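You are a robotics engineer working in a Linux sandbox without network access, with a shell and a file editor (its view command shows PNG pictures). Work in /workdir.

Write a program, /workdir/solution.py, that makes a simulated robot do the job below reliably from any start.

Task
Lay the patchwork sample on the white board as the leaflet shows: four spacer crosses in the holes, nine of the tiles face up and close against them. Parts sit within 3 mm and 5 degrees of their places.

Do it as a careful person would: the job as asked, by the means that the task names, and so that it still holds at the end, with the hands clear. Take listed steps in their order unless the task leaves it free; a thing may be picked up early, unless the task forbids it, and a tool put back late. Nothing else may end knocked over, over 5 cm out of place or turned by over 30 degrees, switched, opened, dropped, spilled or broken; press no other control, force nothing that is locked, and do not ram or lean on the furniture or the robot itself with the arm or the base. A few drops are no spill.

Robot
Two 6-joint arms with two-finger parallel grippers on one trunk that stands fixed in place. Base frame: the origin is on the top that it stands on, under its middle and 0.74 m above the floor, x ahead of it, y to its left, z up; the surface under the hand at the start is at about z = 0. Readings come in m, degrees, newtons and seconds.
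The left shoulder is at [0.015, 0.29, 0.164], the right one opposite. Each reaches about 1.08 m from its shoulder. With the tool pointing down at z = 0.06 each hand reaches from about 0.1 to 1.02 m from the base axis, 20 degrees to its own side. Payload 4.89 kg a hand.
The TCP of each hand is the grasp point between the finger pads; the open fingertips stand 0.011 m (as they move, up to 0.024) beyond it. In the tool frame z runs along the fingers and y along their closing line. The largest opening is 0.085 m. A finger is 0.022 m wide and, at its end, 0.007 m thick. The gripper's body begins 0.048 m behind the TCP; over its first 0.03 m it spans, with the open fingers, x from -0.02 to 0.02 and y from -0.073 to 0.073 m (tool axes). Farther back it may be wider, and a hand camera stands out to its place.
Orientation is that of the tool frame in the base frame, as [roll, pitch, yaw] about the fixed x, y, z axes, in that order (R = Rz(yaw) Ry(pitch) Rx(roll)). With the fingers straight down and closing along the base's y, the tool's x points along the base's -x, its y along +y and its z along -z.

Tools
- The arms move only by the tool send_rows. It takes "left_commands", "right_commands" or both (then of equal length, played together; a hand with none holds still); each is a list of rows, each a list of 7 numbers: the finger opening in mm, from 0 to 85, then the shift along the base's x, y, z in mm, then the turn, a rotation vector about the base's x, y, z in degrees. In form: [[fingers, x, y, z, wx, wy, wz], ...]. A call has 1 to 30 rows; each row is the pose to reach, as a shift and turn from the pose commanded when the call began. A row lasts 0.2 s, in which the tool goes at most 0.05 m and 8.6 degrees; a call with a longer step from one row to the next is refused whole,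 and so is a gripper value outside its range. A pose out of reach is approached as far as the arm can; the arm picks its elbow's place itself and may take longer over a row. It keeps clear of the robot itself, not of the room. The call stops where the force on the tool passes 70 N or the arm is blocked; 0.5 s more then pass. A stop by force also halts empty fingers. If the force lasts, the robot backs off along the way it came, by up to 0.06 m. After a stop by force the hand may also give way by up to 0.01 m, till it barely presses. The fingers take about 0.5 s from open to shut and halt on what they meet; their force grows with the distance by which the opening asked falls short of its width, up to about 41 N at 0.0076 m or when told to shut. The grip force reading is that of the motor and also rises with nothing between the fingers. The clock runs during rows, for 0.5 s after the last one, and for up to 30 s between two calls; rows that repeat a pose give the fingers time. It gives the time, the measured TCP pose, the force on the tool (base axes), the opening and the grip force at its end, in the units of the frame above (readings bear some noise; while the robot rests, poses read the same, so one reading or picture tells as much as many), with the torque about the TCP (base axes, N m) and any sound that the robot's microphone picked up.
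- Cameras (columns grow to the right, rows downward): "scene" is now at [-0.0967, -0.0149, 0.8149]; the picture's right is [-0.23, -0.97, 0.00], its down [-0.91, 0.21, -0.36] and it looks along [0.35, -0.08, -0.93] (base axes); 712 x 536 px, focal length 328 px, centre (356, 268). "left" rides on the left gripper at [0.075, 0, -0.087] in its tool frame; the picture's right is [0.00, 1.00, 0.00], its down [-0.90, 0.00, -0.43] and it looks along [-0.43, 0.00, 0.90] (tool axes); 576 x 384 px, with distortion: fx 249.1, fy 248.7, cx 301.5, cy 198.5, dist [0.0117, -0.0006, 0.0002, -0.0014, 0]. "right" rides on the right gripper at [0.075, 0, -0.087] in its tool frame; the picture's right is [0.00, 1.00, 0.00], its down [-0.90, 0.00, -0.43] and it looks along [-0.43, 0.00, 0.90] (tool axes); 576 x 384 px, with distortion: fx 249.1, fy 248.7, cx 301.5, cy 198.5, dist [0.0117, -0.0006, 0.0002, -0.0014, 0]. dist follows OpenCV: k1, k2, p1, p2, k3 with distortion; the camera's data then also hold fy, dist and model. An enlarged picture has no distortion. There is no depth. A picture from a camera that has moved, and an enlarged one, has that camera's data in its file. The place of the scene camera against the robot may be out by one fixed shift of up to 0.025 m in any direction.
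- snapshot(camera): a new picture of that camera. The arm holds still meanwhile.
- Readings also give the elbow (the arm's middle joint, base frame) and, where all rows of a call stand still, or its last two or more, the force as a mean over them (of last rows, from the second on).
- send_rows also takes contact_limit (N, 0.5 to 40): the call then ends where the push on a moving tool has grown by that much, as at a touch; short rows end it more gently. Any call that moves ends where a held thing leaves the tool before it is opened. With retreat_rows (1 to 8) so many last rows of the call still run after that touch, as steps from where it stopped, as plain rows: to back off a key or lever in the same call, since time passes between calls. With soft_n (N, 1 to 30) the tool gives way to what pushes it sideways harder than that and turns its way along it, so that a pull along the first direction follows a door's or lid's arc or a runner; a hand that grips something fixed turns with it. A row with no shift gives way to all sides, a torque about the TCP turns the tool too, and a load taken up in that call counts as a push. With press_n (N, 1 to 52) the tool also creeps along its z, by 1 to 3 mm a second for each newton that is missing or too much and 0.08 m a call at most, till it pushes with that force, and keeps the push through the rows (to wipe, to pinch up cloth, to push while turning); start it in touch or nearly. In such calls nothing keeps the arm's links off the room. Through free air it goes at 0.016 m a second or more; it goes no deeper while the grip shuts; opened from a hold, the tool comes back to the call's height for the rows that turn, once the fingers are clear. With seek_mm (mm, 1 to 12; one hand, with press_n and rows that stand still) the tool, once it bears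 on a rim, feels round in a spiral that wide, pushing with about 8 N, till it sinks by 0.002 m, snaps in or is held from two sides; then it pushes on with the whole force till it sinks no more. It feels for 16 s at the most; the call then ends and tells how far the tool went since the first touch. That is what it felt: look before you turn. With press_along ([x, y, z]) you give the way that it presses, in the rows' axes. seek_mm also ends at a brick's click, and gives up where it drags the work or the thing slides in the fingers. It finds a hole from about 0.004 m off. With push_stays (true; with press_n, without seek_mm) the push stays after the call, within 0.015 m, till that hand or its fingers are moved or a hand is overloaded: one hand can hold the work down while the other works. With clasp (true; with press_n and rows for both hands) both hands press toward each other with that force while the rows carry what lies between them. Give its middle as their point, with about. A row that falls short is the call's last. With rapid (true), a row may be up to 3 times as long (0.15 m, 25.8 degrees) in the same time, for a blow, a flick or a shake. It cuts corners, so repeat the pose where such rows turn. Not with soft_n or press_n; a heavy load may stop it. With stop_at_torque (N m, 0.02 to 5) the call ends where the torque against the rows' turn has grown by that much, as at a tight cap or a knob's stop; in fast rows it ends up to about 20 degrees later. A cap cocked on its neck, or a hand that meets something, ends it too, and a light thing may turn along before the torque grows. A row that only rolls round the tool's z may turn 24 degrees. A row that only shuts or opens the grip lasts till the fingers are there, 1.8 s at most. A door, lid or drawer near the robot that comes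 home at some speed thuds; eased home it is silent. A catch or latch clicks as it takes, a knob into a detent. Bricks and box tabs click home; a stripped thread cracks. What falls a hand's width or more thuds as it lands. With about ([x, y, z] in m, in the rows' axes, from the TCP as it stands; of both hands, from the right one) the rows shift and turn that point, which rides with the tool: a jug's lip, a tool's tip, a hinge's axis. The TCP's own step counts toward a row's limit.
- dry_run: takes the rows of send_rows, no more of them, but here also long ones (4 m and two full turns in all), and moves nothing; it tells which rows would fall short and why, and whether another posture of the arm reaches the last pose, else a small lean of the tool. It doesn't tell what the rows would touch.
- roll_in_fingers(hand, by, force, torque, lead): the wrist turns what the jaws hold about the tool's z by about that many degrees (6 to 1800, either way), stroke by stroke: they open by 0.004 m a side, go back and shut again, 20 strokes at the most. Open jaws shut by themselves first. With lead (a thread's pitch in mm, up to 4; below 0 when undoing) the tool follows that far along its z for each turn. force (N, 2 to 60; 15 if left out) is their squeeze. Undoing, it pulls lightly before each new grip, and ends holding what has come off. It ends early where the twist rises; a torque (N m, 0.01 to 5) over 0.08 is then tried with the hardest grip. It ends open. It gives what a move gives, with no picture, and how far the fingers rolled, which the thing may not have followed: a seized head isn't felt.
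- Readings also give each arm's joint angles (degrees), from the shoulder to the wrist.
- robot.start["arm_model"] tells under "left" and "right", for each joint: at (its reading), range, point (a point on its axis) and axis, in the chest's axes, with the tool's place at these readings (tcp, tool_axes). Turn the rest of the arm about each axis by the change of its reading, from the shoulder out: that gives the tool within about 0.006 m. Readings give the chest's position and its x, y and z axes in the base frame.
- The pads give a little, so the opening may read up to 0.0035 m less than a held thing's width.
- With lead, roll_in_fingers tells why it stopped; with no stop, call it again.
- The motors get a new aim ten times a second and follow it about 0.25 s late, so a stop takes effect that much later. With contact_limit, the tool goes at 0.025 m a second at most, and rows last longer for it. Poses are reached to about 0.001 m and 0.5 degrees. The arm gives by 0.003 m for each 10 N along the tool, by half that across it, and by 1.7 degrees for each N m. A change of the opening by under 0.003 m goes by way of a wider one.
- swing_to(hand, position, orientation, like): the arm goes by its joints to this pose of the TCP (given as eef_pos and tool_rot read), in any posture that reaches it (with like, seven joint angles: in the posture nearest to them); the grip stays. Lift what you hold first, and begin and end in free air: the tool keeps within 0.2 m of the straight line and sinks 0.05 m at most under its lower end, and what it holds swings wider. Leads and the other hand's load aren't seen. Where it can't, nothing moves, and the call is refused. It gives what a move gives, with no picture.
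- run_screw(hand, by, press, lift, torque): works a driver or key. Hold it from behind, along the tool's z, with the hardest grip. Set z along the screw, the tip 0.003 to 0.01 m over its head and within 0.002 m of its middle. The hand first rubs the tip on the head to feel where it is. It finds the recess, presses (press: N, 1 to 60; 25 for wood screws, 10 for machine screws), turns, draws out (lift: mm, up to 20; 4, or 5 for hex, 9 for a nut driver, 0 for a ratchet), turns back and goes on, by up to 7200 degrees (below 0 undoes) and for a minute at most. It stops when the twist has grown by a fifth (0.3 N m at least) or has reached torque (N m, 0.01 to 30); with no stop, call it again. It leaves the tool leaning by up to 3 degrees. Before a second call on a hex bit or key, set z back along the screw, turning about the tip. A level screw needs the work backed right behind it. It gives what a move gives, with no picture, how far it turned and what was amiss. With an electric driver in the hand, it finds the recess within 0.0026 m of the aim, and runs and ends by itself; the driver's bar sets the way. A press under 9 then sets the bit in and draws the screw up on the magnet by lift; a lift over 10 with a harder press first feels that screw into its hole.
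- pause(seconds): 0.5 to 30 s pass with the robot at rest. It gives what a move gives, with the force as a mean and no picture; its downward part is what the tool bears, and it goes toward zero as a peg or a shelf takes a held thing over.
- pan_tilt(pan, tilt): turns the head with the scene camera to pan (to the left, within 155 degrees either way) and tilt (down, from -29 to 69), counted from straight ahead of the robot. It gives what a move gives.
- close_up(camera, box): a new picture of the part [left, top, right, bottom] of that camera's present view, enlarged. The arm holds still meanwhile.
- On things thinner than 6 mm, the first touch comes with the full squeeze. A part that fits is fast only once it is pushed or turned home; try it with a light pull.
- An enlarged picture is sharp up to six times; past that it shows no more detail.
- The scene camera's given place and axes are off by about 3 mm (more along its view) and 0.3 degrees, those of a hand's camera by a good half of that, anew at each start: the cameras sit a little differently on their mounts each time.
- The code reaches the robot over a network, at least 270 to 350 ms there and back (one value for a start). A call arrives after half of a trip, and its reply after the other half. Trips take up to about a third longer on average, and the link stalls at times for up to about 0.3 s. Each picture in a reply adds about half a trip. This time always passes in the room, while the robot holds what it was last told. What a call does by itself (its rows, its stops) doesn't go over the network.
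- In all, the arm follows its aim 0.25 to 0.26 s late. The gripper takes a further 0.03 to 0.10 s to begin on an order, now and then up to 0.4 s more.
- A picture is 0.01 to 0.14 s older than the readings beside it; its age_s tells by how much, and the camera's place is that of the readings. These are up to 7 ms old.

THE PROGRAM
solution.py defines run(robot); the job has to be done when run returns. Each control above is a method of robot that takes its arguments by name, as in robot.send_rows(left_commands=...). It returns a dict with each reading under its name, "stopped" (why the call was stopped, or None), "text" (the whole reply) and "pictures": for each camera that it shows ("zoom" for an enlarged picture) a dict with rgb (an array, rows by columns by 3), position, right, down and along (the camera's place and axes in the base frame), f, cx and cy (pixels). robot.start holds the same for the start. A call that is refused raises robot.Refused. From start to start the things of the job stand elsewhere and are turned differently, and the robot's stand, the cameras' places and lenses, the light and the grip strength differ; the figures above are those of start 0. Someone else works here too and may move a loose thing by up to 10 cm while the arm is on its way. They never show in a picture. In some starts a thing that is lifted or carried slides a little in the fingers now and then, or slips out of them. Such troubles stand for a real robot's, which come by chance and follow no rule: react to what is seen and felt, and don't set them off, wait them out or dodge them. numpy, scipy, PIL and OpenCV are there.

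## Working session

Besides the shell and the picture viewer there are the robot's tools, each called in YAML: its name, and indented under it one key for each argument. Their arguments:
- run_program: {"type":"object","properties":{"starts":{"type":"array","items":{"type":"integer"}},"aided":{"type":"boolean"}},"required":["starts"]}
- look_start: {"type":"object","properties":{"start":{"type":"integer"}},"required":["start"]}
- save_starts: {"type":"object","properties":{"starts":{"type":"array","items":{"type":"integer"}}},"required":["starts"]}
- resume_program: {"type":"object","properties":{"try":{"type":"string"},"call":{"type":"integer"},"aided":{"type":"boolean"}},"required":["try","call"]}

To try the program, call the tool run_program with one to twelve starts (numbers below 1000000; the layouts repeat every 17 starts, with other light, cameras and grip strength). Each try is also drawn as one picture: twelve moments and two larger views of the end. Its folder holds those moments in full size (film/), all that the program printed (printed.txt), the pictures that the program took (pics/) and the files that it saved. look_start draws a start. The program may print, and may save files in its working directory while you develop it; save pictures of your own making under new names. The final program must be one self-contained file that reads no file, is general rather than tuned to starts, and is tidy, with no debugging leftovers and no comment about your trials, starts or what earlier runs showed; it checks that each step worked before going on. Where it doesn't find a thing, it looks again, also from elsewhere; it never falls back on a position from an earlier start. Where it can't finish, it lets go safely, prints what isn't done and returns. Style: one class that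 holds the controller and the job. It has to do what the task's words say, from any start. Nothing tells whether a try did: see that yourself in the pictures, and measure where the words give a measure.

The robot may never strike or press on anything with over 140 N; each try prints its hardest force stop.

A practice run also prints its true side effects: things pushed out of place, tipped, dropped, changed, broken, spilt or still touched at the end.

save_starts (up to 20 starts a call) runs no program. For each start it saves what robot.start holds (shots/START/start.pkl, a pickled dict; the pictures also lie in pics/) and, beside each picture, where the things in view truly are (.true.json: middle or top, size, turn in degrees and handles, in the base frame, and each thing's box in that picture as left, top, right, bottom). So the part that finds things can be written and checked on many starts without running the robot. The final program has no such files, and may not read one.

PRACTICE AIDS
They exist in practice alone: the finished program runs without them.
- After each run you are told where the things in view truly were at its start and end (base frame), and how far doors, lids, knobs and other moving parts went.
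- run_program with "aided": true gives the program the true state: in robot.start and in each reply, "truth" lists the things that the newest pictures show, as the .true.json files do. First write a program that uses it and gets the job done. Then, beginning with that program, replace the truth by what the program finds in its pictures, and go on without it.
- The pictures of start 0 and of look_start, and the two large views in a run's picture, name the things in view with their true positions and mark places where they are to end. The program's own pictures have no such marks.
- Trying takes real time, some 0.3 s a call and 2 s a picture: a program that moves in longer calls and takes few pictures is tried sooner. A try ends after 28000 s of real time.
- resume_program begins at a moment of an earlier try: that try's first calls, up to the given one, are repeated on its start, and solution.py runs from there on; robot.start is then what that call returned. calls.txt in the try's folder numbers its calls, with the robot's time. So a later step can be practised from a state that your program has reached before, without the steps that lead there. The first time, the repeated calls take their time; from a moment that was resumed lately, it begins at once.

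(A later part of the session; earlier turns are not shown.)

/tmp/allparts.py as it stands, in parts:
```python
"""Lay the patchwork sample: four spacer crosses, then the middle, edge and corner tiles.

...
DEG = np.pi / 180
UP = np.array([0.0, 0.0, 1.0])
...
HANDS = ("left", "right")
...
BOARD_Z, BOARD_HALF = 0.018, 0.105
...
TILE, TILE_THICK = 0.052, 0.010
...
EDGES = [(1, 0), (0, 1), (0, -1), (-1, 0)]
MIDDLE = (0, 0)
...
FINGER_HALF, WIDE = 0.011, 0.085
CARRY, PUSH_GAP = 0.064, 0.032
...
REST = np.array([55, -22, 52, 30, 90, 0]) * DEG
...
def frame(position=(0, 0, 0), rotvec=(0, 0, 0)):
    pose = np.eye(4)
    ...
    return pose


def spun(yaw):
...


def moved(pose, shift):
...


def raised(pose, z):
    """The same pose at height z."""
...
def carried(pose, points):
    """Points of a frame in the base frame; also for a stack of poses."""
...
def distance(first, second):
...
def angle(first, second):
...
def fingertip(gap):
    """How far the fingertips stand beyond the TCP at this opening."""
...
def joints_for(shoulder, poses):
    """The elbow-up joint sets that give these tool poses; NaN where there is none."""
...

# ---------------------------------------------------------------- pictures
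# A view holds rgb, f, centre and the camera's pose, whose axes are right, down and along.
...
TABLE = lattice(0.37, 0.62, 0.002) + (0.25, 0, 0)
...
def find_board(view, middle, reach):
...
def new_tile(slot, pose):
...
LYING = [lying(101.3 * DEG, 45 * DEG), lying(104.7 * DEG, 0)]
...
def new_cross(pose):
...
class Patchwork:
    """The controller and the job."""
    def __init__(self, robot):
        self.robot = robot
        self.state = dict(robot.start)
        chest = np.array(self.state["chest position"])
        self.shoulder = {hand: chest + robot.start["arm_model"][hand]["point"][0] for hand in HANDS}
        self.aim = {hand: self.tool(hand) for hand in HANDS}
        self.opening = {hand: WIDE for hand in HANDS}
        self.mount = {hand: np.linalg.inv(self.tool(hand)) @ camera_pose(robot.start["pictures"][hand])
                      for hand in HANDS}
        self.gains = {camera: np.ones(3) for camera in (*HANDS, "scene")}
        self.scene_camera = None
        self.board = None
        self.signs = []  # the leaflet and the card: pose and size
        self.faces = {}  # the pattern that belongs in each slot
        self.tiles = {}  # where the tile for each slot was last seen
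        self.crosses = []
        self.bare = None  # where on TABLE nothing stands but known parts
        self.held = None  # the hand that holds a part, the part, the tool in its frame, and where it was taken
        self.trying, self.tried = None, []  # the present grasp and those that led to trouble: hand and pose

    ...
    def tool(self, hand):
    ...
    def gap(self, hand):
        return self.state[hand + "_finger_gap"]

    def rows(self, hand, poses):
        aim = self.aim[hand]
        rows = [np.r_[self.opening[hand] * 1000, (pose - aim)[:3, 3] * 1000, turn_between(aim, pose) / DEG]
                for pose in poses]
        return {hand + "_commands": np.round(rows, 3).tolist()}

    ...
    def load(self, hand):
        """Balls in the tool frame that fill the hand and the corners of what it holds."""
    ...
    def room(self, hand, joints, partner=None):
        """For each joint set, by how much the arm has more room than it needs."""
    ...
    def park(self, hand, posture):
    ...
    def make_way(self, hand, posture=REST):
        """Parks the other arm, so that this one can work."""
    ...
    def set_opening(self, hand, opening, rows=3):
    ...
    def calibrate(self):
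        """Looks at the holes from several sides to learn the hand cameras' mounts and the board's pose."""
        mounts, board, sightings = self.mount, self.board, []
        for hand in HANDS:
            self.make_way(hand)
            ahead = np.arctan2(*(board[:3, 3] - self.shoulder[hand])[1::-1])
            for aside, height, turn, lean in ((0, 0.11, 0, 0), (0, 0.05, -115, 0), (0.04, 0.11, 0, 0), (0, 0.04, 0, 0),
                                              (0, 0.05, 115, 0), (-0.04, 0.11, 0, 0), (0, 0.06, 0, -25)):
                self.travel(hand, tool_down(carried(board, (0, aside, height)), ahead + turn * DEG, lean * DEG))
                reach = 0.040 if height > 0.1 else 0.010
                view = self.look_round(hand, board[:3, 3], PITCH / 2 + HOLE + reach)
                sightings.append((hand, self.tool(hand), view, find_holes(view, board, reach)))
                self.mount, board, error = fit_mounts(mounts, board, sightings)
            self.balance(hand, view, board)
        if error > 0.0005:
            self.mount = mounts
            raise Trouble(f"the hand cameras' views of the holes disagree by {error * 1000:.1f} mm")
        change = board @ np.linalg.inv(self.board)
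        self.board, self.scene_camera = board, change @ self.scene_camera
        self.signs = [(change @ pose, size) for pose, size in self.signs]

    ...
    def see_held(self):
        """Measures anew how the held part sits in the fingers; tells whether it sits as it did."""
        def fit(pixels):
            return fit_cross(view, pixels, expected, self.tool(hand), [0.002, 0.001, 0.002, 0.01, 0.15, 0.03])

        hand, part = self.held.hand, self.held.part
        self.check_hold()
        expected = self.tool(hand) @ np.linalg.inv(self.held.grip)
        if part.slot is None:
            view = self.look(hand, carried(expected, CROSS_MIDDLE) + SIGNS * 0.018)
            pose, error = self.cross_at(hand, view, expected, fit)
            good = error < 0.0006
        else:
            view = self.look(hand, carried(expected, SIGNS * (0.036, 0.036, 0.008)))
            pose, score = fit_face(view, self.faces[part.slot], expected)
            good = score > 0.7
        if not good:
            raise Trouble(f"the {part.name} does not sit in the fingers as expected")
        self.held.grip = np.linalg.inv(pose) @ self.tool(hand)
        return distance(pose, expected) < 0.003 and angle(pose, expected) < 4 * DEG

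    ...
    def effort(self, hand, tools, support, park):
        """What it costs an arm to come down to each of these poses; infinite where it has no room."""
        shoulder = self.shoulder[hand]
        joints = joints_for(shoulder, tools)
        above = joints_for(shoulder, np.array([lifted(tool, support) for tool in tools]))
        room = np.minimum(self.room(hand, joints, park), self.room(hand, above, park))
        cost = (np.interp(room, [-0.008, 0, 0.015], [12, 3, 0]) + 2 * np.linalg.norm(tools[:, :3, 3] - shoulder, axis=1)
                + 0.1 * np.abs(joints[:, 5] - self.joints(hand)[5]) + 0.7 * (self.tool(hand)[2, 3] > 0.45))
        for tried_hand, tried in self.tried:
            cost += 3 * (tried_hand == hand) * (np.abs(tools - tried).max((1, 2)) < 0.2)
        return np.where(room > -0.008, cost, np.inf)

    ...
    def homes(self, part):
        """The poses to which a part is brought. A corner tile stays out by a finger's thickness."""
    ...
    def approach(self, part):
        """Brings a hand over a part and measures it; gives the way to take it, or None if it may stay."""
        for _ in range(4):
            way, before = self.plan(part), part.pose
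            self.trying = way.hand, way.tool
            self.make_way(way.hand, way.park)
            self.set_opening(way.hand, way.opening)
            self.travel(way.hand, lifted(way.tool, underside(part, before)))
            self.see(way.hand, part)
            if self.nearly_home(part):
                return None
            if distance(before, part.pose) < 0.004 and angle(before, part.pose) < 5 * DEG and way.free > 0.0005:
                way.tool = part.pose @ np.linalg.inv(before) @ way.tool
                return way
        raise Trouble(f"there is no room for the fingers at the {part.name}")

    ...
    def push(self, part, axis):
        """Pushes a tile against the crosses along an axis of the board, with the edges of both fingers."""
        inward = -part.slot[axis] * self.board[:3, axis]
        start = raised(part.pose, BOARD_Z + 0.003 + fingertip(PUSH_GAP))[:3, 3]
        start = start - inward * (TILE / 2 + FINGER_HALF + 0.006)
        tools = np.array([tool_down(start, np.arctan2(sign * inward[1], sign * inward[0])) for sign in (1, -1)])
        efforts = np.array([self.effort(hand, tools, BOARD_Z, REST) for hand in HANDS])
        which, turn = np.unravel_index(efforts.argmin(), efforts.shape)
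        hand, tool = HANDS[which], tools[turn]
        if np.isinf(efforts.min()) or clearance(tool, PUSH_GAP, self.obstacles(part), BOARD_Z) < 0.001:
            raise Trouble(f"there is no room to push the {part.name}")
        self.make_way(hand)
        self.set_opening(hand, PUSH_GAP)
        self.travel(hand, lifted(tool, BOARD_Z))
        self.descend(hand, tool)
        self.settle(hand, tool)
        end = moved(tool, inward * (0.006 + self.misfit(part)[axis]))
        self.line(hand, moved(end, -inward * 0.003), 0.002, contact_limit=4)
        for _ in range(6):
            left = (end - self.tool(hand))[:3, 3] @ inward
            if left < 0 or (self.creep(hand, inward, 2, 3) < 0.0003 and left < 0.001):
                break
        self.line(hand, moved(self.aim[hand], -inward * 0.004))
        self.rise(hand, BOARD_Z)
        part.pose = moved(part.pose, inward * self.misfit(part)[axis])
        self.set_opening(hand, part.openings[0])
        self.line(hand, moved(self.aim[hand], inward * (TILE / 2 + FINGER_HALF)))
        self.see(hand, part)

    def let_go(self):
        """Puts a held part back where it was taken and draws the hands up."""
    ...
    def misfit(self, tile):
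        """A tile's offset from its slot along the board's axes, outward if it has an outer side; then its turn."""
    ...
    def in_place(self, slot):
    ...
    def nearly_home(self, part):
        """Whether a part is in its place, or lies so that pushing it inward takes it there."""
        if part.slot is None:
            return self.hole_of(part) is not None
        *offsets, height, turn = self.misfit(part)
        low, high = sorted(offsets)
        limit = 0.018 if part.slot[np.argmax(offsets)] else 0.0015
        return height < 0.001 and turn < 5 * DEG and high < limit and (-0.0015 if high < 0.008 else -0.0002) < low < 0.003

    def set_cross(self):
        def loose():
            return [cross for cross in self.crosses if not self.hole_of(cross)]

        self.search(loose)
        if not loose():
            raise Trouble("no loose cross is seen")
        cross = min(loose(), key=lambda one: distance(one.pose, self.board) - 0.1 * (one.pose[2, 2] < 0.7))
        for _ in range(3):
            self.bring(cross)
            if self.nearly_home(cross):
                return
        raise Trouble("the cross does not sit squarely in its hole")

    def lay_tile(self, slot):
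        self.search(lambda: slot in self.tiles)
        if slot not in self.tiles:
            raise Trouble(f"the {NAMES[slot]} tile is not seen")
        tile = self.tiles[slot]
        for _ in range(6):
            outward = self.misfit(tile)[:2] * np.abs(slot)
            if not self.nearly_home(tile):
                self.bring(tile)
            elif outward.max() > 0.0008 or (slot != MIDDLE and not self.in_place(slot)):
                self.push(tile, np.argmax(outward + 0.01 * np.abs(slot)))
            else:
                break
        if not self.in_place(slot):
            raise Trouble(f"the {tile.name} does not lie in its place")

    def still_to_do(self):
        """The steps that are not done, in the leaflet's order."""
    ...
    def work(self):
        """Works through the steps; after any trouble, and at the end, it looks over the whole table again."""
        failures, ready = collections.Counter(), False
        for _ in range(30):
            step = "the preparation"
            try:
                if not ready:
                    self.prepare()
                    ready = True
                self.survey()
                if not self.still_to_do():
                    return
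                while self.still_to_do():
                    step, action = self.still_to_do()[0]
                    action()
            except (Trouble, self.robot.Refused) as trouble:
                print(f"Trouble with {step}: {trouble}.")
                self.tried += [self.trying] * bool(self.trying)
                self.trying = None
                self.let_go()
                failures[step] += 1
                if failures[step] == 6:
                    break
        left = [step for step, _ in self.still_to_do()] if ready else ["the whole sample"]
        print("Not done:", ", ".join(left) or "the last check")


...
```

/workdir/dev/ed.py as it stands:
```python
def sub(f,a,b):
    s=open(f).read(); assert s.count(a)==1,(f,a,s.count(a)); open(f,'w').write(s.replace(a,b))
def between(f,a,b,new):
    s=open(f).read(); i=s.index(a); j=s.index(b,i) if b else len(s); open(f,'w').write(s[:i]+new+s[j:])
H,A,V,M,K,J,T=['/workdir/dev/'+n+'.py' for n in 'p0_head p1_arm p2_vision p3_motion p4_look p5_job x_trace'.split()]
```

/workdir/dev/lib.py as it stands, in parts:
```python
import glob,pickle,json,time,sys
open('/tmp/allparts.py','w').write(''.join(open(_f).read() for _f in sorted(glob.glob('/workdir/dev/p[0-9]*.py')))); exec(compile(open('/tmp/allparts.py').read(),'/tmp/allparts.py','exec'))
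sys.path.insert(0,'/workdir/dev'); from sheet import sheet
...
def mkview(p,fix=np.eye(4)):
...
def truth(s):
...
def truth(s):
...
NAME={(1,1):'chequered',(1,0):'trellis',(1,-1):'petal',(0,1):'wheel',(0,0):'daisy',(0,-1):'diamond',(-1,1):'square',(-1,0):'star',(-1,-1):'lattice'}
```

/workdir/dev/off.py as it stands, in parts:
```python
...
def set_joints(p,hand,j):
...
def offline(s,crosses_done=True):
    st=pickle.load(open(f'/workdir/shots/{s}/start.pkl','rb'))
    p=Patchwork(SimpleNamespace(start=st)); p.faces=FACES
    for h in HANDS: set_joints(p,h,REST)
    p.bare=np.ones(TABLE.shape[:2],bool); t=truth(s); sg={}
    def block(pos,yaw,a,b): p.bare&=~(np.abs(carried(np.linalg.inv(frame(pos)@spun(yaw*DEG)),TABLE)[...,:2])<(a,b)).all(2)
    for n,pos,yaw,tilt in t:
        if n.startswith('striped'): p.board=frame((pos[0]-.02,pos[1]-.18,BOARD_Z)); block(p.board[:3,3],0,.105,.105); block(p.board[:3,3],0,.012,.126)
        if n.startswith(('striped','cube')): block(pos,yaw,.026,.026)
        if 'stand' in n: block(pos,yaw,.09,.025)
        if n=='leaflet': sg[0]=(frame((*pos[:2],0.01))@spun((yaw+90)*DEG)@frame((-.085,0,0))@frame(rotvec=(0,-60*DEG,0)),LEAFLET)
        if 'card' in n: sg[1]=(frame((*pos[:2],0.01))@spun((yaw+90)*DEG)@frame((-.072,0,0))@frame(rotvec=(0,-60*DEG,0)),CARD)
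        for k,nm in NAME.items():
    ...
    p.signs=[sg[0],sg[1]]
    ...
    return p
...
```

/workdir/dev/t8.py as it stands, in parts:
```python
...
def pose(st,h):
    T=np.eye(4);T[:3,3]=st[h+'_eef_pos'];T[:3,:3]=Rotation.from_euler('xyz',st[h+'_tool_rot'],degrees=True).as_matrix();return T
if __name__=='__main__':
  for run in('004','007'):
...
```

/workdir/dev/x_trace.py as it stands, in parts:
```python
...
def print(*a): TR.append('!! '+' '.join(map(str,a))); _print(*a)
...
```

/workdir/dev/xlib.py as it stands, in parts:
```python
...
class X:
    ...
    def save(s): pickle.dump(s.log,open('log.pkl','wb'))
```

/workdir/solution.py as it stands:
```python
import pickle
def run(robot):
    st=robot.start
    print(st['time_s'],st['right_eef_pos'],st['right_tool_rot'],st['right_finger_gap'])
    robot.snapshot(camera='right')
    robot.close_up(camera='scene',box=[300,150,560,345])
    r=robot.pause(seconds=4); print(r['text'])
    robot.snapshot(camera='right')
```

```bash
cd /workdir/dev && python3 - <<'E'
from ed import *
sub(K,"distance(pose, expected) < 0.003 and angle(pose, expected) < 4 * DEG","distance(pose, expected) < 0.0015 and angle(pose, expected) < 3 * DEG")
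sub(J,"(np.abs(tools - tried).max((1, 2)) < 0.2)","(np.abs((tools - tried) * (1, 1, 1, 10)).max((1, 2)) < 0.2)")
sub(J,"            self.trying = way.hand, way.tool\n","            self.trying = [(way.hand, tool) for tool in (way.tool, way.goal @ np.linalg.inv(before) @ way.tool)]\n")
sub(J,"""                self.tried += [self.trying] * bool(self.trying)
                self.trying = None
""","""                self.tried, self.trying = self.tried + self.trying, []
""")
sub(M,"self.trying, self.tried = None, []  # the present grasp and those that led to trouble: hand and pose","self.trying, self.tried = [], []  # hand and tool pose, of the present move and of those that led to trouble")
between(J,"        *offsets, height, turn = self.misfit(part)","    def set_cross",'''        *offsets, height, turn = self.misfit(part)
        if part.slot == MIDDLE or height > 0.001 or turn > 12 * DEG:
            return self.in_place(part.slot)
        if part.slot in EDGES:
            return max(np.abs(offsets)) < 0.007
        return max(offsets) < 0.019 and min(offsets) > (-0.0015 if max(offsets) < 0.008 else -0.0002)

''')
sub(J,'''        start = raised(part.pose, BOARD_Z + 0.003 + fingertip(PUSH_GAP))[:3, 3]
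        start = start - inward * (TILE / 2 + FINGER_HALF + 0.006)
''','''        misfit = self.misfit(part)
        run_up = 0.005 + 0.03 * misfit[3]
        start = raised(part.pose, BOARD_Z + 0.003 + fingertip(PUSH_GAP))[:3, 3]
        start = start - inward * (TILE / 2 + FINGER_HALF + run_up)
''')
sub(J,"end = moved(tool, inward * (0.006 + self.misfit(part)[axis]))","end = moved(tool, inward * (run_up + misfit[axis]))")
sub(J,"part.pose = moved(part.pose, inward * self.misfit(part)[axis])","part.pose = moved(part.pose, inward * misfit[axis])")
sub(J,"""        self.make_way(hand)
        self.set_opening(hand, PUSH_GAP)""","""        self.trying = [(hand, tool)]
        self.make_way(hand)
        self.set_opening(hand, PUSH_GAP)""")
sub(J,"if left < 0 or (self.creep","if left < 0.0003 or (self.creep")
sub(J,"outward.max() > 0.0008 or (slot != MIDDLE and not self.in_place(slot))","outward.max() > 0.001 or not self.in_place(slot)")
E
cat > fake.py <<'E'
from off import *
import os
class Refused(Exception): pass
def board_of(s):
    f=f'/workdir/shots/{s}/board.npy'
    if not os.path.exists(f):
        st=pickle.load(open(f'/workdir/shots/{s}/start.pkl','rb')); b=find_board(mkview(st['pictures']['scene']),(0.33,0),0.25)[0]
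        np.save(f,b[:2,3])
    b=np.load(f); return round((b[0]-.02)/.05)*.05+.02, round(b[1]/.05)*.05
def state(s):
    fs=sorted(f for f in glob.glob('/workdir/runs/*/first.pkl') if int(f.split('start')[-1].split('/')[0])%17==s)
    st=pickle.load(open(f'/workdir/shots/{s}/start.pkl','rb'))
    if fs:
        p=Patchwork(SimpleNamespace(start=st)); d=pickle.load(open(fs[-1],'rb'))
        for k in ('board','signs','faces','bare'): setattr(p,k,d[k])
        p.tiles={k:new_tile(k,t.pose) for k,t in d['tiles'].items()}; p.crosses=[new_cross(c.pose) for c in d['crosses']]
        for h in HANDS: set_joints(p,h,REST)
        return p
    p=offline(s,False); p.board=frame((*board_of(s),BOARD_Z))
    p.bare&=~(np.abs(carried(np.linalg.inv(p.board),TABLE)[...,:2])<.105).all(2)
    for n,pos,yaw,tilt in truth(s):
        if n=='spacer cross':
            c=frame((*pos[:2],0))@spun(yaw*DEG)
            p.crosses.append(new_cross(c@LYING[0] if pos[2]<.012 else moved(c,UP*(pos[2]-.018))))
    return p
class Fake:
    Refused=Refused
    def __init__(s,p): s.p=p; s.n=0; s.t=0; s.start=p.robot.start; s.least=1
    def send_rows(s,press_n=None,press_along=None,**k):
        p=s.p; h=[x for x in HANDS if x+'_commands' in k][0]; rows=np.array(k[h+'_commands']); s.n+=1; s.t+=len(rows)*.2+.9
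        assert len(rows)<=30
        d=np.diff(np.vstack([np.zeros(6),rows[:,1:]]),axis=0); assert np.linalg.norm(d[:,:3],axis=1).max()<50,d
        R=Rotation.from_rotvec(np.vstack([np.zeros(3),rows[:,4:]])*DEG); assert (R[1:]*R[:-1].inv()).magnitude().max()<8.6*DEG
        aim=p.aim[h].copy()
        for r in rows:
            T=frame(rotvec=r[4:]*DEG)@aim; T[:3,3]=aim[:3,3]+r[1:4]/1000
            j=joints_for(p.shoulder[h],T[None]); rm=p.room(h,j)[0]
            if rm<-.012: print('   tight',h,T[:3,3],rm)
        if press_n:
            T=moved(T,np.array(press_along)*len(rows)*.0003*press_n)
            if p.held: T=moved(T,UP*max(0,(s.goal-T@np.linalg.inv(p.held.grip))[2,3]))
        set_joints(p,h,joints_for(p.shoulder[h],T[None])[0]); p.aim[h]=aim
        g=rows[-1,0]/1000
        if p.held and p.held.hand==h: g=max(g,np.mean(p.held.part.widths))
        return {h+'_finger_gap':g,'stopped':None}
def simulate(s,verbose=True):
    p=state(s); r=p.robot=Fake(p); out=[]
    p.see=lambda h,part:None; p.see_held=lambda:True; p.search=lambda f:None
    put,plan=p.put,p.plan
    def put2(goal): r.goal=goal; put(goal)
    def plan2(part):
        t=time.time(); w=plan(part); relay=min(distance(w.goal,g) for g in p.homes(part))>.001
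        if w.cost>3.5 or relay: out.append(f"{NAME.get(part.slot,'cross')[:5]}({part.pose[0,3]:.2f},{part.pose[1,3]:.2f}) {w.hand[0]} p{w.park[0]/DEG:.0f} l{np.arccos(min(1,-w.tool[2,2]))/DEG:.0f} f{w.free*1e3:.0f} c{w.cost:.0f}{' RELAY' if relay else ''} {time.time()-t:.0f}s")
        return w
    p.put,p.plan=put2,plan2
    for name,action in p.still_to_do():
        try: action()
        except Trouble as e:
            if 'seen' not in str(e): out.append(f'!!{name}: {e}')
            p.let_go()
    print(s,p.board[:2,3],r.n,round(r.t),out,flush=True)
if __name__=='__main__':
    for s in map(int,sys.argv[1:]): simulate(s)
E
export OMP_NUM_THREADS=1 OPENBLAS_NUM_THREADS=1; cd ..; sed -i "s#/tmp/allparts.py#/tmp/allparts%d.py'%__import__('os').getpid()+'#g" dev/lib.py; (python3 dev/fake.py 0 1 2 3 4 5 6 7 8 > /tmp/o1 2>&1 & python3 dev/fake.py 9 10 11 12 13 14 15 16 > /tmp/o2 2>&1; wait); cat /tmp/o1 /tmp/o2 | cut -c1-600
```

```text
   tight right [ 0.096  -0.2868  0.0263] -0.030886710695576657
   tight right [ 0.096  -0.2868  0.0263] -0.030886710695576657
   tight right [ 0.096  -0.2868  0.0263] -0.030886710695576657
   tight right [ 0.096  -0.2868  0.0263] -0.030886710695576657
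   tight right [ 0.096  -0.2868  0.0263] -0.030886710695576657
   tight right [ 0.096  -0.2868  0.0263] -0.030886710695576657
   tight right [ 0.096  -0.2868  0.0263] -0.030886710695576657
   tight right [ 0.096  -0.2868  0.0263] -0.030886710695576657
   tight right [ 0.096  -0.2868  0.0263] -0.030886710695576657
   tight right [ 0.0989 -0.2793  0.0343] -0.02291059783981437
   tight right [ 0.1018 -0.2719  0.0423] -0.01498064947951732
0 [ 0.32 -0.1 ] 329 703 ['wheel(0.10,-0.31) r p55 l30 f18 c10 1s']
1 [ 0.32 -0.05] 299 637 ['wheel(0.06,-0.24) r p55 l30 f30 c4 1s']
2 [0.27 0.05] 348 731 ['petal(0.10,0.02) l p55 l30 f21 c7 1s']
3 [ 0.32   -0.0001] 347 749 ['cross(0.37,-0.26) l p55 l42 f22 c7 0s']
4 [0.32 0.  ] 356 744 ['petal(0.08,-0.07) r p55 l20 f32 c4 1s']
5 [ 0.27 -0.05] 336 716 []
6 [0.32 0.  ] 355 752 []
7 [0.32 0.  ] 354 751 []
   tight left [ 0.1955 -0.3924  0.0257] -0.024044426475050326
   tight left [ 0.1955 -0.3924  0.0257] -0.024044426475050326
   tight left [ 0.1955 -0.3924  0.0257] -0.024044426475050326
   tight left [ 0.1955 -0.3924  0.0257] -0.024044426475050326
   tight left [ 0.1955 -0.3924  0.0257] -0.024044426475050326
   tight left [ 0.1955 -0.3924  0.0257] -0.024044426475050326
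   tight left [ 0.1955 -0.3924  0.0257] -0.024044426475050326
   tight left [ 0.1955 -0.3924  0.0257] -0.024044426475050326
   tight left [ 0.1955 -0.3924  0.0257] -0.024044426475050326
   tight left [ 0.2032 -0.3902  0.0338] -0.01602105251761561
8 [ 0.32 -0.1 ] 316 678 ['!!the near left cross: no hand gets at the cross', '!!the near right cross: no hand gets at the cross', 'wheel(0.18,-0.39) l p55 l15 f33 c9 0s']
9 [0.32 0.05] 341 729 ['cross(0.40,-0.10) r p55 l30 f7 c3 RELAY 0s']
10 [0.32 0.  ] 360 769 []
11 [ 0.27 -0.05] 342 720 ['wheel(0.19,-0.39) l p55 l20 f32 c5 1s']
12 [0.32 0.  ] 277 578 ['cross(0.38,-0.21) l p55 l42 f-1 c28 0s', 'cross(0.38,-0.21) l p55 l42 f-1 c27 0s', 'cross(0.38,-0.21) l p55 l42 f-1 c27 0s', 'cross(0.38,-0.21) l p55 l42 f-1 c27 0s', '!!the far left cross: there is no room for the fingers at the cross', 'cross(0.38,-0.21) l p55 l42 f-1 c27 0s', 'cross(0.38,-0.21) l p55 l42 f-1 c27 0s', 'cross(0.38,-0.21) l p55 l42 f-1 c27 0s', 'cross(0.38,-0.21) l p55 l42 f-1 c27 0s', '!!the far right cross: there is no room for the fingers at the cross', 'cross(0.38,-0.21) l p55 l42 f-1 c27 0s', 'cross(0.38,-0.21) l p55 l42 f-1 c27 0s', 'cross(0.38,-
13 [0.32 0.  ] 355 752 []
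14 [0.27 0.15] 337 722 ['chequ(0.02,0.25) l p55 l30 f30 c4 1s']
15 [ 0.27 -0.1 ] 277 586 ['!!the far left cross: no hand gets at the cross', '!!the far right cross: no hand gets at the cross', '!!the near left cross: no hand gets at the cross', '!!the near right cross: no hand gets at the cross', 'wheel(0.05,-0.29) r p55 l40 f26 c5 0s']
16 [0.32 0.  ] 369 780 ['cross(0.43,-0.41) r p55 l42 f22 c1 RELAY 0s']
```

```bash
cd /workdir; ls; ls dev runs; cat dev/build.sh; wc -l dev/p*.py; cat dev/p0_head.py dev/p1_arm.py
```

```text
__pycache__
dev
pics
runs
shots
solution.py
start0
view
dev:
build.sh
ed.py
fake.py
hist.py
lib.py
mont.py
off.py
p0_head.py
p1_arm.py
p2_vision.py
p3_motion.py
p4_look.py
p5_job.py
plot.py
sheet.py
t1.py
t10.py
t11.py
t12.py
t13.py
t2.py
t3.py
t4.py
t5.py
t6.py
t7.py
t8.py
t9.py
x_collect1.py
x_collect2.py
x_exp3.py
x_exp4.py
x_log.py
x_trace.py
xlib.py

runs:
002_start1
003_start1
004_start1
005_start1
006_start1
007_start1
008_start0
008_start3
009_start0
009_start3
010_start1
011_start0
012_start0
012_start3
013_start0
#!/bin/bash
# usage: build.sh [suffix files...]
cd /workdir; cat dev/p[0-9]*.py "$@" > solution.py; python3 -m py_compile solution.py && wc -l solution.py
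  134 dev/p0_head.py
  174 dev/p1_arm.py
  326 dev/p2_vision.py
  175 dev/p3_motion.py
  191 dev/p4_look.py
  360 dev/p5_job.py
   15 dev/plot.py
 1375 total
"""Lay the patchwork sample: four spacer crosses, then the middle, edge and corner tiles.

The pattern is read from the card, the parts are found with the scene camera, and
each grasp and placement is measured with the hand cameras, which are calibrated
on the holes of the board. Lengths are in metres, angles in radians.
"""
import collections
import contextlib
import functools
import itertools
from types import SimpleNamespace

import cv2
import numpy as np
from scipy.optimize import least_squares
from scipy.spatial.transform import Rotation

DEG = np.pi / 180
UP = np.array([0.0, 0.0, 1.0])
SIGNS = np.array(list(itertools.product((-1, 1), repeat=3)))
HANDS = ("left", "right")

# The parts. A tile's frame lies in the middle of its face, a cross's at the tip of its peg.
BOARD_Z, BOARD_HALF = 0.018, 0.105
PITCH, HOLE = 0.056, 0.0066
TILE, TILE_THICK = 0.052, 0.010
PEG, ARMS_TOP, CROSS_TOP = 0.009, 0.016, 0.035
CROSS_BOXES = np.array([  # half sizes along x and y, lower and upper end
    [0.0030, 0.0030, 0.0012, PEG],
    [0.0120, 0.00165, PEG, ARMS_TOP], [0.00165, 0.0120, PEG, ARMS_TOP],
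    [0.0070, 0.0013, ARMS_TOP, CROSS_TOP], [0.0013, 0.0070, ARMS_TOP, CROSS_TOP]])
CORNERS = [(1, 1), (1, -1), (-1, 1), (-1, -1)]
EDGES = [(1, 0), (0, 1), (0, -1), (-1, 0)]
MIDDLE = (0, 0)
SLOTS = [MIDDLE] + EDGES + CORNERS
NAMES = dict(zip(SLOTS, ("middle", "far", "left", "right", "near", "far left", "far right", "near left", "near right")))

# The card and the leaflet lean back on their stands: width, length up the slope.
SIGN_LEAN = 30 * DEG
CARD, LEAFLET = (0.225, 0.249), (0.42, 0.30)
CARD_PITCH, CARD_CELL, CARD_MIDDLE = 0.0673, 0.0635, 0.107

# The robot.
UPPER_ARM, FOREARM, WRIST_OFFSET, WRIST_LINK, TOOL_LENGTH = 0.425, 0.392, 0.134, 0.100, 0.242
JOINT_LOW = np.array([-165, -90, 8, -60, 15, -171]) * DEG
JOINT_HIGH = np.array([165, 107, 161.5, 268, 165, 171]) * DEG
FINGER_HALF, WIDE = 0.011, 0.085
CARRY, PUSH_GAP = 0.064, 0.032
# An idle arm rests out of the scene camera's way, or stands upright with its shoulder turned aside.
REST = np.array([55, -22, 52, 30, 90, 0]) * DEG
PARKS = [REST] + [np.array([pan, 0, 20, 20, 90, 0]) * DEG for pan in (100, 140, 0, -50, -90)]


# ---------------------------------------------------------------- poses

def frame(position=(0, 0, 0), rotvec=(0, 0, 0)):
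    pose = np.eye(4)
    pose[:3, :3] = Rotation.from_rotvec(rotvec).as_matrix()
    pose[:3, 3] = position
    return pose


def spun(yaw):
    return frame(rotvec=(0, 0, yaw))


def moved(pose, shift):
    return frame(shift) @ pose


def raised(pose, z):
    """The same pose at height z."""
    return moved(pose, UP * (z - pose[2, 3]))


def carried(pose, points):
    """Points of a frame in the base frame; also for a stack of poses."""
    shift = pose[:3, 3] if pose.ndim == 2 else pose[:, None, :3, 3]
    return np.asarray(points) @ np.swapaxes(pose[..., :3, :3], -1, -2) + shift


def turn_between(start, goal):
    return Rotation.from_matrix(goal[:3, :3] @ start[:3, :3].T).as_rotvec()


def distance(first, second):
    return np.linalg.norm((first - second)[:3, 3])


def blend(start, goal, share):
    pose = frame(rotvec=turn_between(start, goal) * share) @ start
    pose[:3, 3] = (start + (goal - start) * share)[:3, 3]
    return pose


def heading(pose):
    return np.arctan2(pose[1, 0], pose[0, 0])


def wrapped(value):
    return (value + np.pi) % (2 * np.pi) - np.pi


def quarter_turns(pose):
    return [pose @ spun(quarter * np.pi / 2) for quarter in range(4)]


def angle(first, second):
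    return np.linalg.norm(turn_between(first, second))


def nearest(poses, other):
    """The one of these poses that is turned least against the other."""
    return min(poses, key=lambda pose: angle(pose, other))


def hole_pose(board, corner):
    return board @ frame((corner[0] * PITCH / 2, corner[1] * PITCH / 2, 0))


def slot_pose(board, slot):
    return board @ frame((slot[0] * PITCH, slot[1] * PITCH, TILE_THICK))


def tool_down(position, yaw, lean=0.0):
    """Fingers down and the camera looking along yaw; a positive lean brings the camera lower."""
    return frame(position, (0, 0, yaw)) @ frame(rotvec=(0, -lean, 0)) @ frame(rotvec=(0, np.pi, 0))


def fingertip(gap):
    """How far the fingertips stand beyond the TCP at this opening."""
    return np.interp(gap, [0, 0.012, 0.030, 0.052, 0.060, 0.072, 0.085],
                     [0.0241, 0.0243, 0.0236, 0.0206, 0.0189, 0.0156, 0.011])


# ---------------------------------------------------------------- arm model
# Joint sets are rows of six angles. The left arm is the mirror image of the right one.

def partner_of(hand):
    return HANDS[1 - HANDS.index(hand)]


def mirror(shoulder):
    return np.array([1.0, -np.sign(shoulder[1]), 1.0])


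def arm_axes(joints):
    """Unit vectors of the right arm: sideways, upper arm, forearm, wrist link, tool x, tool z."""
    pan, lift, elbow, pitch, swing, roll = (joints[:, k, None] for k in range(6))
    ahead = np.hstack([np.cos(pan), np.sin(pan), 0 * pan])
    side = np.cross(UP, ahead)
    upper, fore, link = (ahead * np.sin(a) + UP * np.cos(a)
                         for a in (lift, lift + elbow, lift + elbow - pitch + np.pi / 2))
    z = side * np.cos(swing) + np.cross(side, link) * np.sin(swing)
    x = -link * np.cos(roll) - np.cross(z, link) * np.sin(roll)
    return side, upper, fore, link, x, z


def tool_poses(shoulder, joints):
    side, upper, fore, link, x, z = (a * mirror(shoulder) for a in arm_axes(joints))
    poses = np.tile(np.eye(4), (len(joints), 1, 1))
    poses[:, :3, 0], poses[:, :3, 1], poses[:, :3, 2] = x, np.cross(z, x), z
    poses[:, :3, 3] = (shoulder + UPPER_ARM * upper + FOREARM * fore + WRIST_OFFSET * side
                       + WRIST_LINK * link + TOOL_LENGTH * z)
    return poses


def joints_for(shoulder, poses):
    """The elbow-up joint sets that give these tool poses; NaN where there is none."""
    flip = mirror(shoulder)
    x, z = poses[:, :3, 0] * flip, poses[:, :3, 2] * flip
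    wrist = (poses[:, :3, 3] - shoulder) * flip - TOOL_LENGTH * z
    with np.errstate(invalid="ignore", divide="ignore"):
        pan = (np.arctan2(wrist[:, 1], wrist[:, 0])
               - np.arcsin(WRIST_OFFSET / np.hypot(wrist[:, 0], wrist[:, 1])))
        ahead = np.c_[np.cos(pan), np.sin(pan), 0 * pan]
        side = np.cross(UP, ahead)
        swing = np.arccos((z * side).sum(1))
        link = np.cross(z, side) / np.sin(swing)[:, None]
        wrist = wrist - WRIST_LINK * link
        out, high = (wrist * ahead).sum(1), wrist[:, 2]
        elbow = np.arccos((out ** 2 + high ** 2 - UPPER_ARM ** 2 - FOREARM ** 2)
                          / (2 * UPPER_ARM * FOREARM))
        lift = np.arctan2(out, high) - np.arctan2(FOREARM * np.sin(elbow),
                                                  UPPER_ARM + FOREARM * np.cos(elbow))
        pitch = lift + elbow + np.pi / 2 - np.arctan2((link * ahead).sum(1), link[:, 2])
        roll = np.arctan2(-(x * np.cross(z, link)).sum(1), -(x * link).sum(1))
        pitch = wrapped(pitch - 104 * DEG) + 104 * DEG
    return np.c_[pan, lift, elbow, pitch, swing, roll]


def balls(start, end, radius, count):
    """A rod as a row of balls (x, y, z, radius), for each pair of start and end."""
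    share = np.linspace(0, 1, count)[:, None]
    middles = np.asarray(start)[..., None, :] * (1 - share) + np.asarray(end)[..., None, :] * share
    return np.concatenate([middles, np.full(middles.shape[:-1] + (1,), radius)], -1)


def hand_balls(gap):
    """The gripper and its camera in the tool frame; the last six balls are the fingers."""
    tip = fingertip(gap)
    parts = [balls((0, 0, -0.080), (0, 0, -0.160), 0.040, 4),
             balls((-0.042, 0, -0.092), (-0.042, 0, -0.114), 0.022, 2),
             balls((0.050, 0, -0.110), (0.080, 0, -0.100), 0.023, 2)]
    parts += [balls((0, y * (gap / 2 + 0.016), tip - 0.052), (0, y * 0.052, -0.085), 0.020, 3) for y in (-1, 1)]
    parts += [balls((0, y, tip - 0.011), (0, y, tip - 0.033), 0.011, 3) for y in (-gap / 2 - 0.005, gap / 2 + 0.005)]
    return np.vstack(parts)


def finger_boxes(gap):
    """Middles and half sizes of the fingers' thin ends and thicker shafts, in the tool frame."""
    tip = fingertip(gap)
    return np.array([[(0, side * (gap + thick) / 2, tip - back), (FINGER_HALF, thick / 2, length / 2)]
                     for side in (-1, 1) for thick, back, length in ((0.007, 0.004, 0.008), (0.013, 0.028, 0.04))])


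def clearance(tool, gap, points, support):
    """How far the hand stays from the table and these points; the fingers may come close to the support."""
    points = points[np.linalg.norm(points - tool[:3, 3], axis=1) < 0.19]
    local = np.vstack([carried(np.linalg.inv(tool), points), (1, 1, 1)])
    body = hand_balls(gap)[:-6]
    least = min(room_between(body, np.insert(local, 3, 0.003, 1)), lowest(tool, body) - 0.006)
    local = local[np.append(points[:, 2] > support + 0.003, True)]
    for middle, half in finger_boxes(gap):
        outside = np.abs(local - middle) - half
        least = min(least, (np.linalg.norm(np.maximum(outside, 0), axis=1) + np.minimum(outside.max(1), 0)).min())
    return least


def lowest(tools, local):
    """The height of the lowest point of balls in the tool frame."""
    return (carried(tools, local[:, :3])[..., 2] - local[:, 3]).min(-1)


def lifted(tool, support):
    """The pose over this one at which the hand and what it took from the support pass over everything."""
    return moved(tool, UP * (CARRY - min(support, lowest(tool, hand_balls(TILE)[:-6]))))


def arm_balls(shoulder, joints, local):
    """Balls that fill the arm: from foot to elbow, the forearm, and the wrist with those of the tool frame."""
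    side, upper, fore, link, x, z = (a * mirror(shoulder) for a in arm_axes(joints))
    top = shoulder + 0 * side
    elbow = shoulder + UPPER_ARM * upper
    wrist1 = elbow + FOREARM * fore
    wrist2 = wrist1 + WRIST_OFFSET * side
    wrist3 = wrist2 + WRIST_LINK * link
    trunk = [balls(top - 0.16 * UP, top - 0.14 * UP, 0.076, 2),
             balls(top - 0.10 * UP, top + 0.02 * UP, 0.061, 4),
             balls(top + 0.04 * side, top + 0.158 * side, 0.061, 4),
             balls(top + 0.138 * side + 0.04 * upper, elbow + 0.138 * side, 0.052, 10),
             balls(elbow + 0.02 * side, elbow + 0.147 * side, 0.057, 4)]
    forearm = balls(elbow + 0.007 * side + 0.04 * fore, wrist1 + 0.007 * side, 0.040, 10)
    middles = (wrist3 + TOOL_LENGTH * z)[:, None] + local[:, :3] @ np.stack([x, np.cross(z, x), z], 1)
    hand = [balls(wrist1 - 0.013 * side, wrist2, 0.041, 4),
            balls(wrist2 - 0.01 * link, wrist3 + 0.01 * link, 0.041, 4),
            balls(wrist3 - 0.02 * z, wrist3 + 0.06 * z, 0.041, 3),
            np.dstack([middles, np.broadcast_to(local[:, 3], middles.shape[:2])])]
    return np.concatenate(trunk, 1), forearm, np.concatenate(hand, 1)


MAST = np.vstack([balls((0, 0, 0.0), (0, 0, 0.025), 0.056, 2),
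                  balls((0, 0, 0.05), (0, 0, 0.07), 0.042, 2),
                  balls((0.045, 0, 0.098), (-0.11, 0, 0.098), 0.032, 8),
                  balls((0, 0, 0.12), (-0.12, 0, 0.75), 0.022, 28),
                  balls((-0.12, 0, 0.78), (-0.12, 0, 0.86), 0.085, 2)])


def room_between(first, second):
    """The least distance between two sets of balls, for each pose."""
    a, b = first[..., :3], second[..., :3]
    squared = ((a * a).sum(-1)[..., :, None] + (b * b).sum(-1)[..., None, :]
               - 2 * a @ np.swapaxes(b, -1, -2))
    return (np.sqrt(np.abs(squared)) - first[..., :, None, 3] - second[..., None, :, 3]).min((-1, -2))


def room_to_sign(body, pose, size):
    """The least distance from balls to a leaning sign and the stand behind it."""
    local = carried(np.linalg.inv(pose), body[..., :3])
    outside = np.stack([local[..., 0] - size[1], np.abs(local[..., 1]) - size[0] / 2, local[..., 2]], -1)
    return (np.linalg.norm(np.maximum(outside, 0), axis=-1) - body[..., 3]).min(-1)


def straight_joints(shoulder, start, goal, count):
    """Joint sets that take the TCP along a line while the last joint turns evenly."""
    ends = tool_poses(shoulder, np.array([start, goal]))
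    share = np.linspace(0, 1, count)[:, None]
    poses = np.tile(ends[0], (count, 1, 1))
    poses[:, :3, 2:] += share[..., None] * (ends[1] - ends[0])[:3, 2:]
    poses[:, :3, 2] /= np.linalg.norm(poses[:, :3, 2], axis=1)[:, None]
    joints = joints_for(shoulder, poses)
    joints[:, 5] = start[5] + share[:, 0] * (goal[5] - start[5])
    return joints


def spaced(poses, step, turn):
    """Poses out of a dense path, at most a step and a turn apart."""
    turns = Rotation.from_matrix(poses[:, :3, :3])
    sizes = np.maximum(np.linalg.norm(np.diff(poses[:, :3, 3], axis=0), axis=1) / step,
                       (turns[1:] * turns[:-1].inv()).magnitude() / turn)
    chosen, run = [], 0.0
    for pose, size in zip(poses[:-1], sizes):
        if run + size > 1:
            chosen.append(pose)
            run = 0.0
        run += size
    return chosen + [poses[-1]]
```

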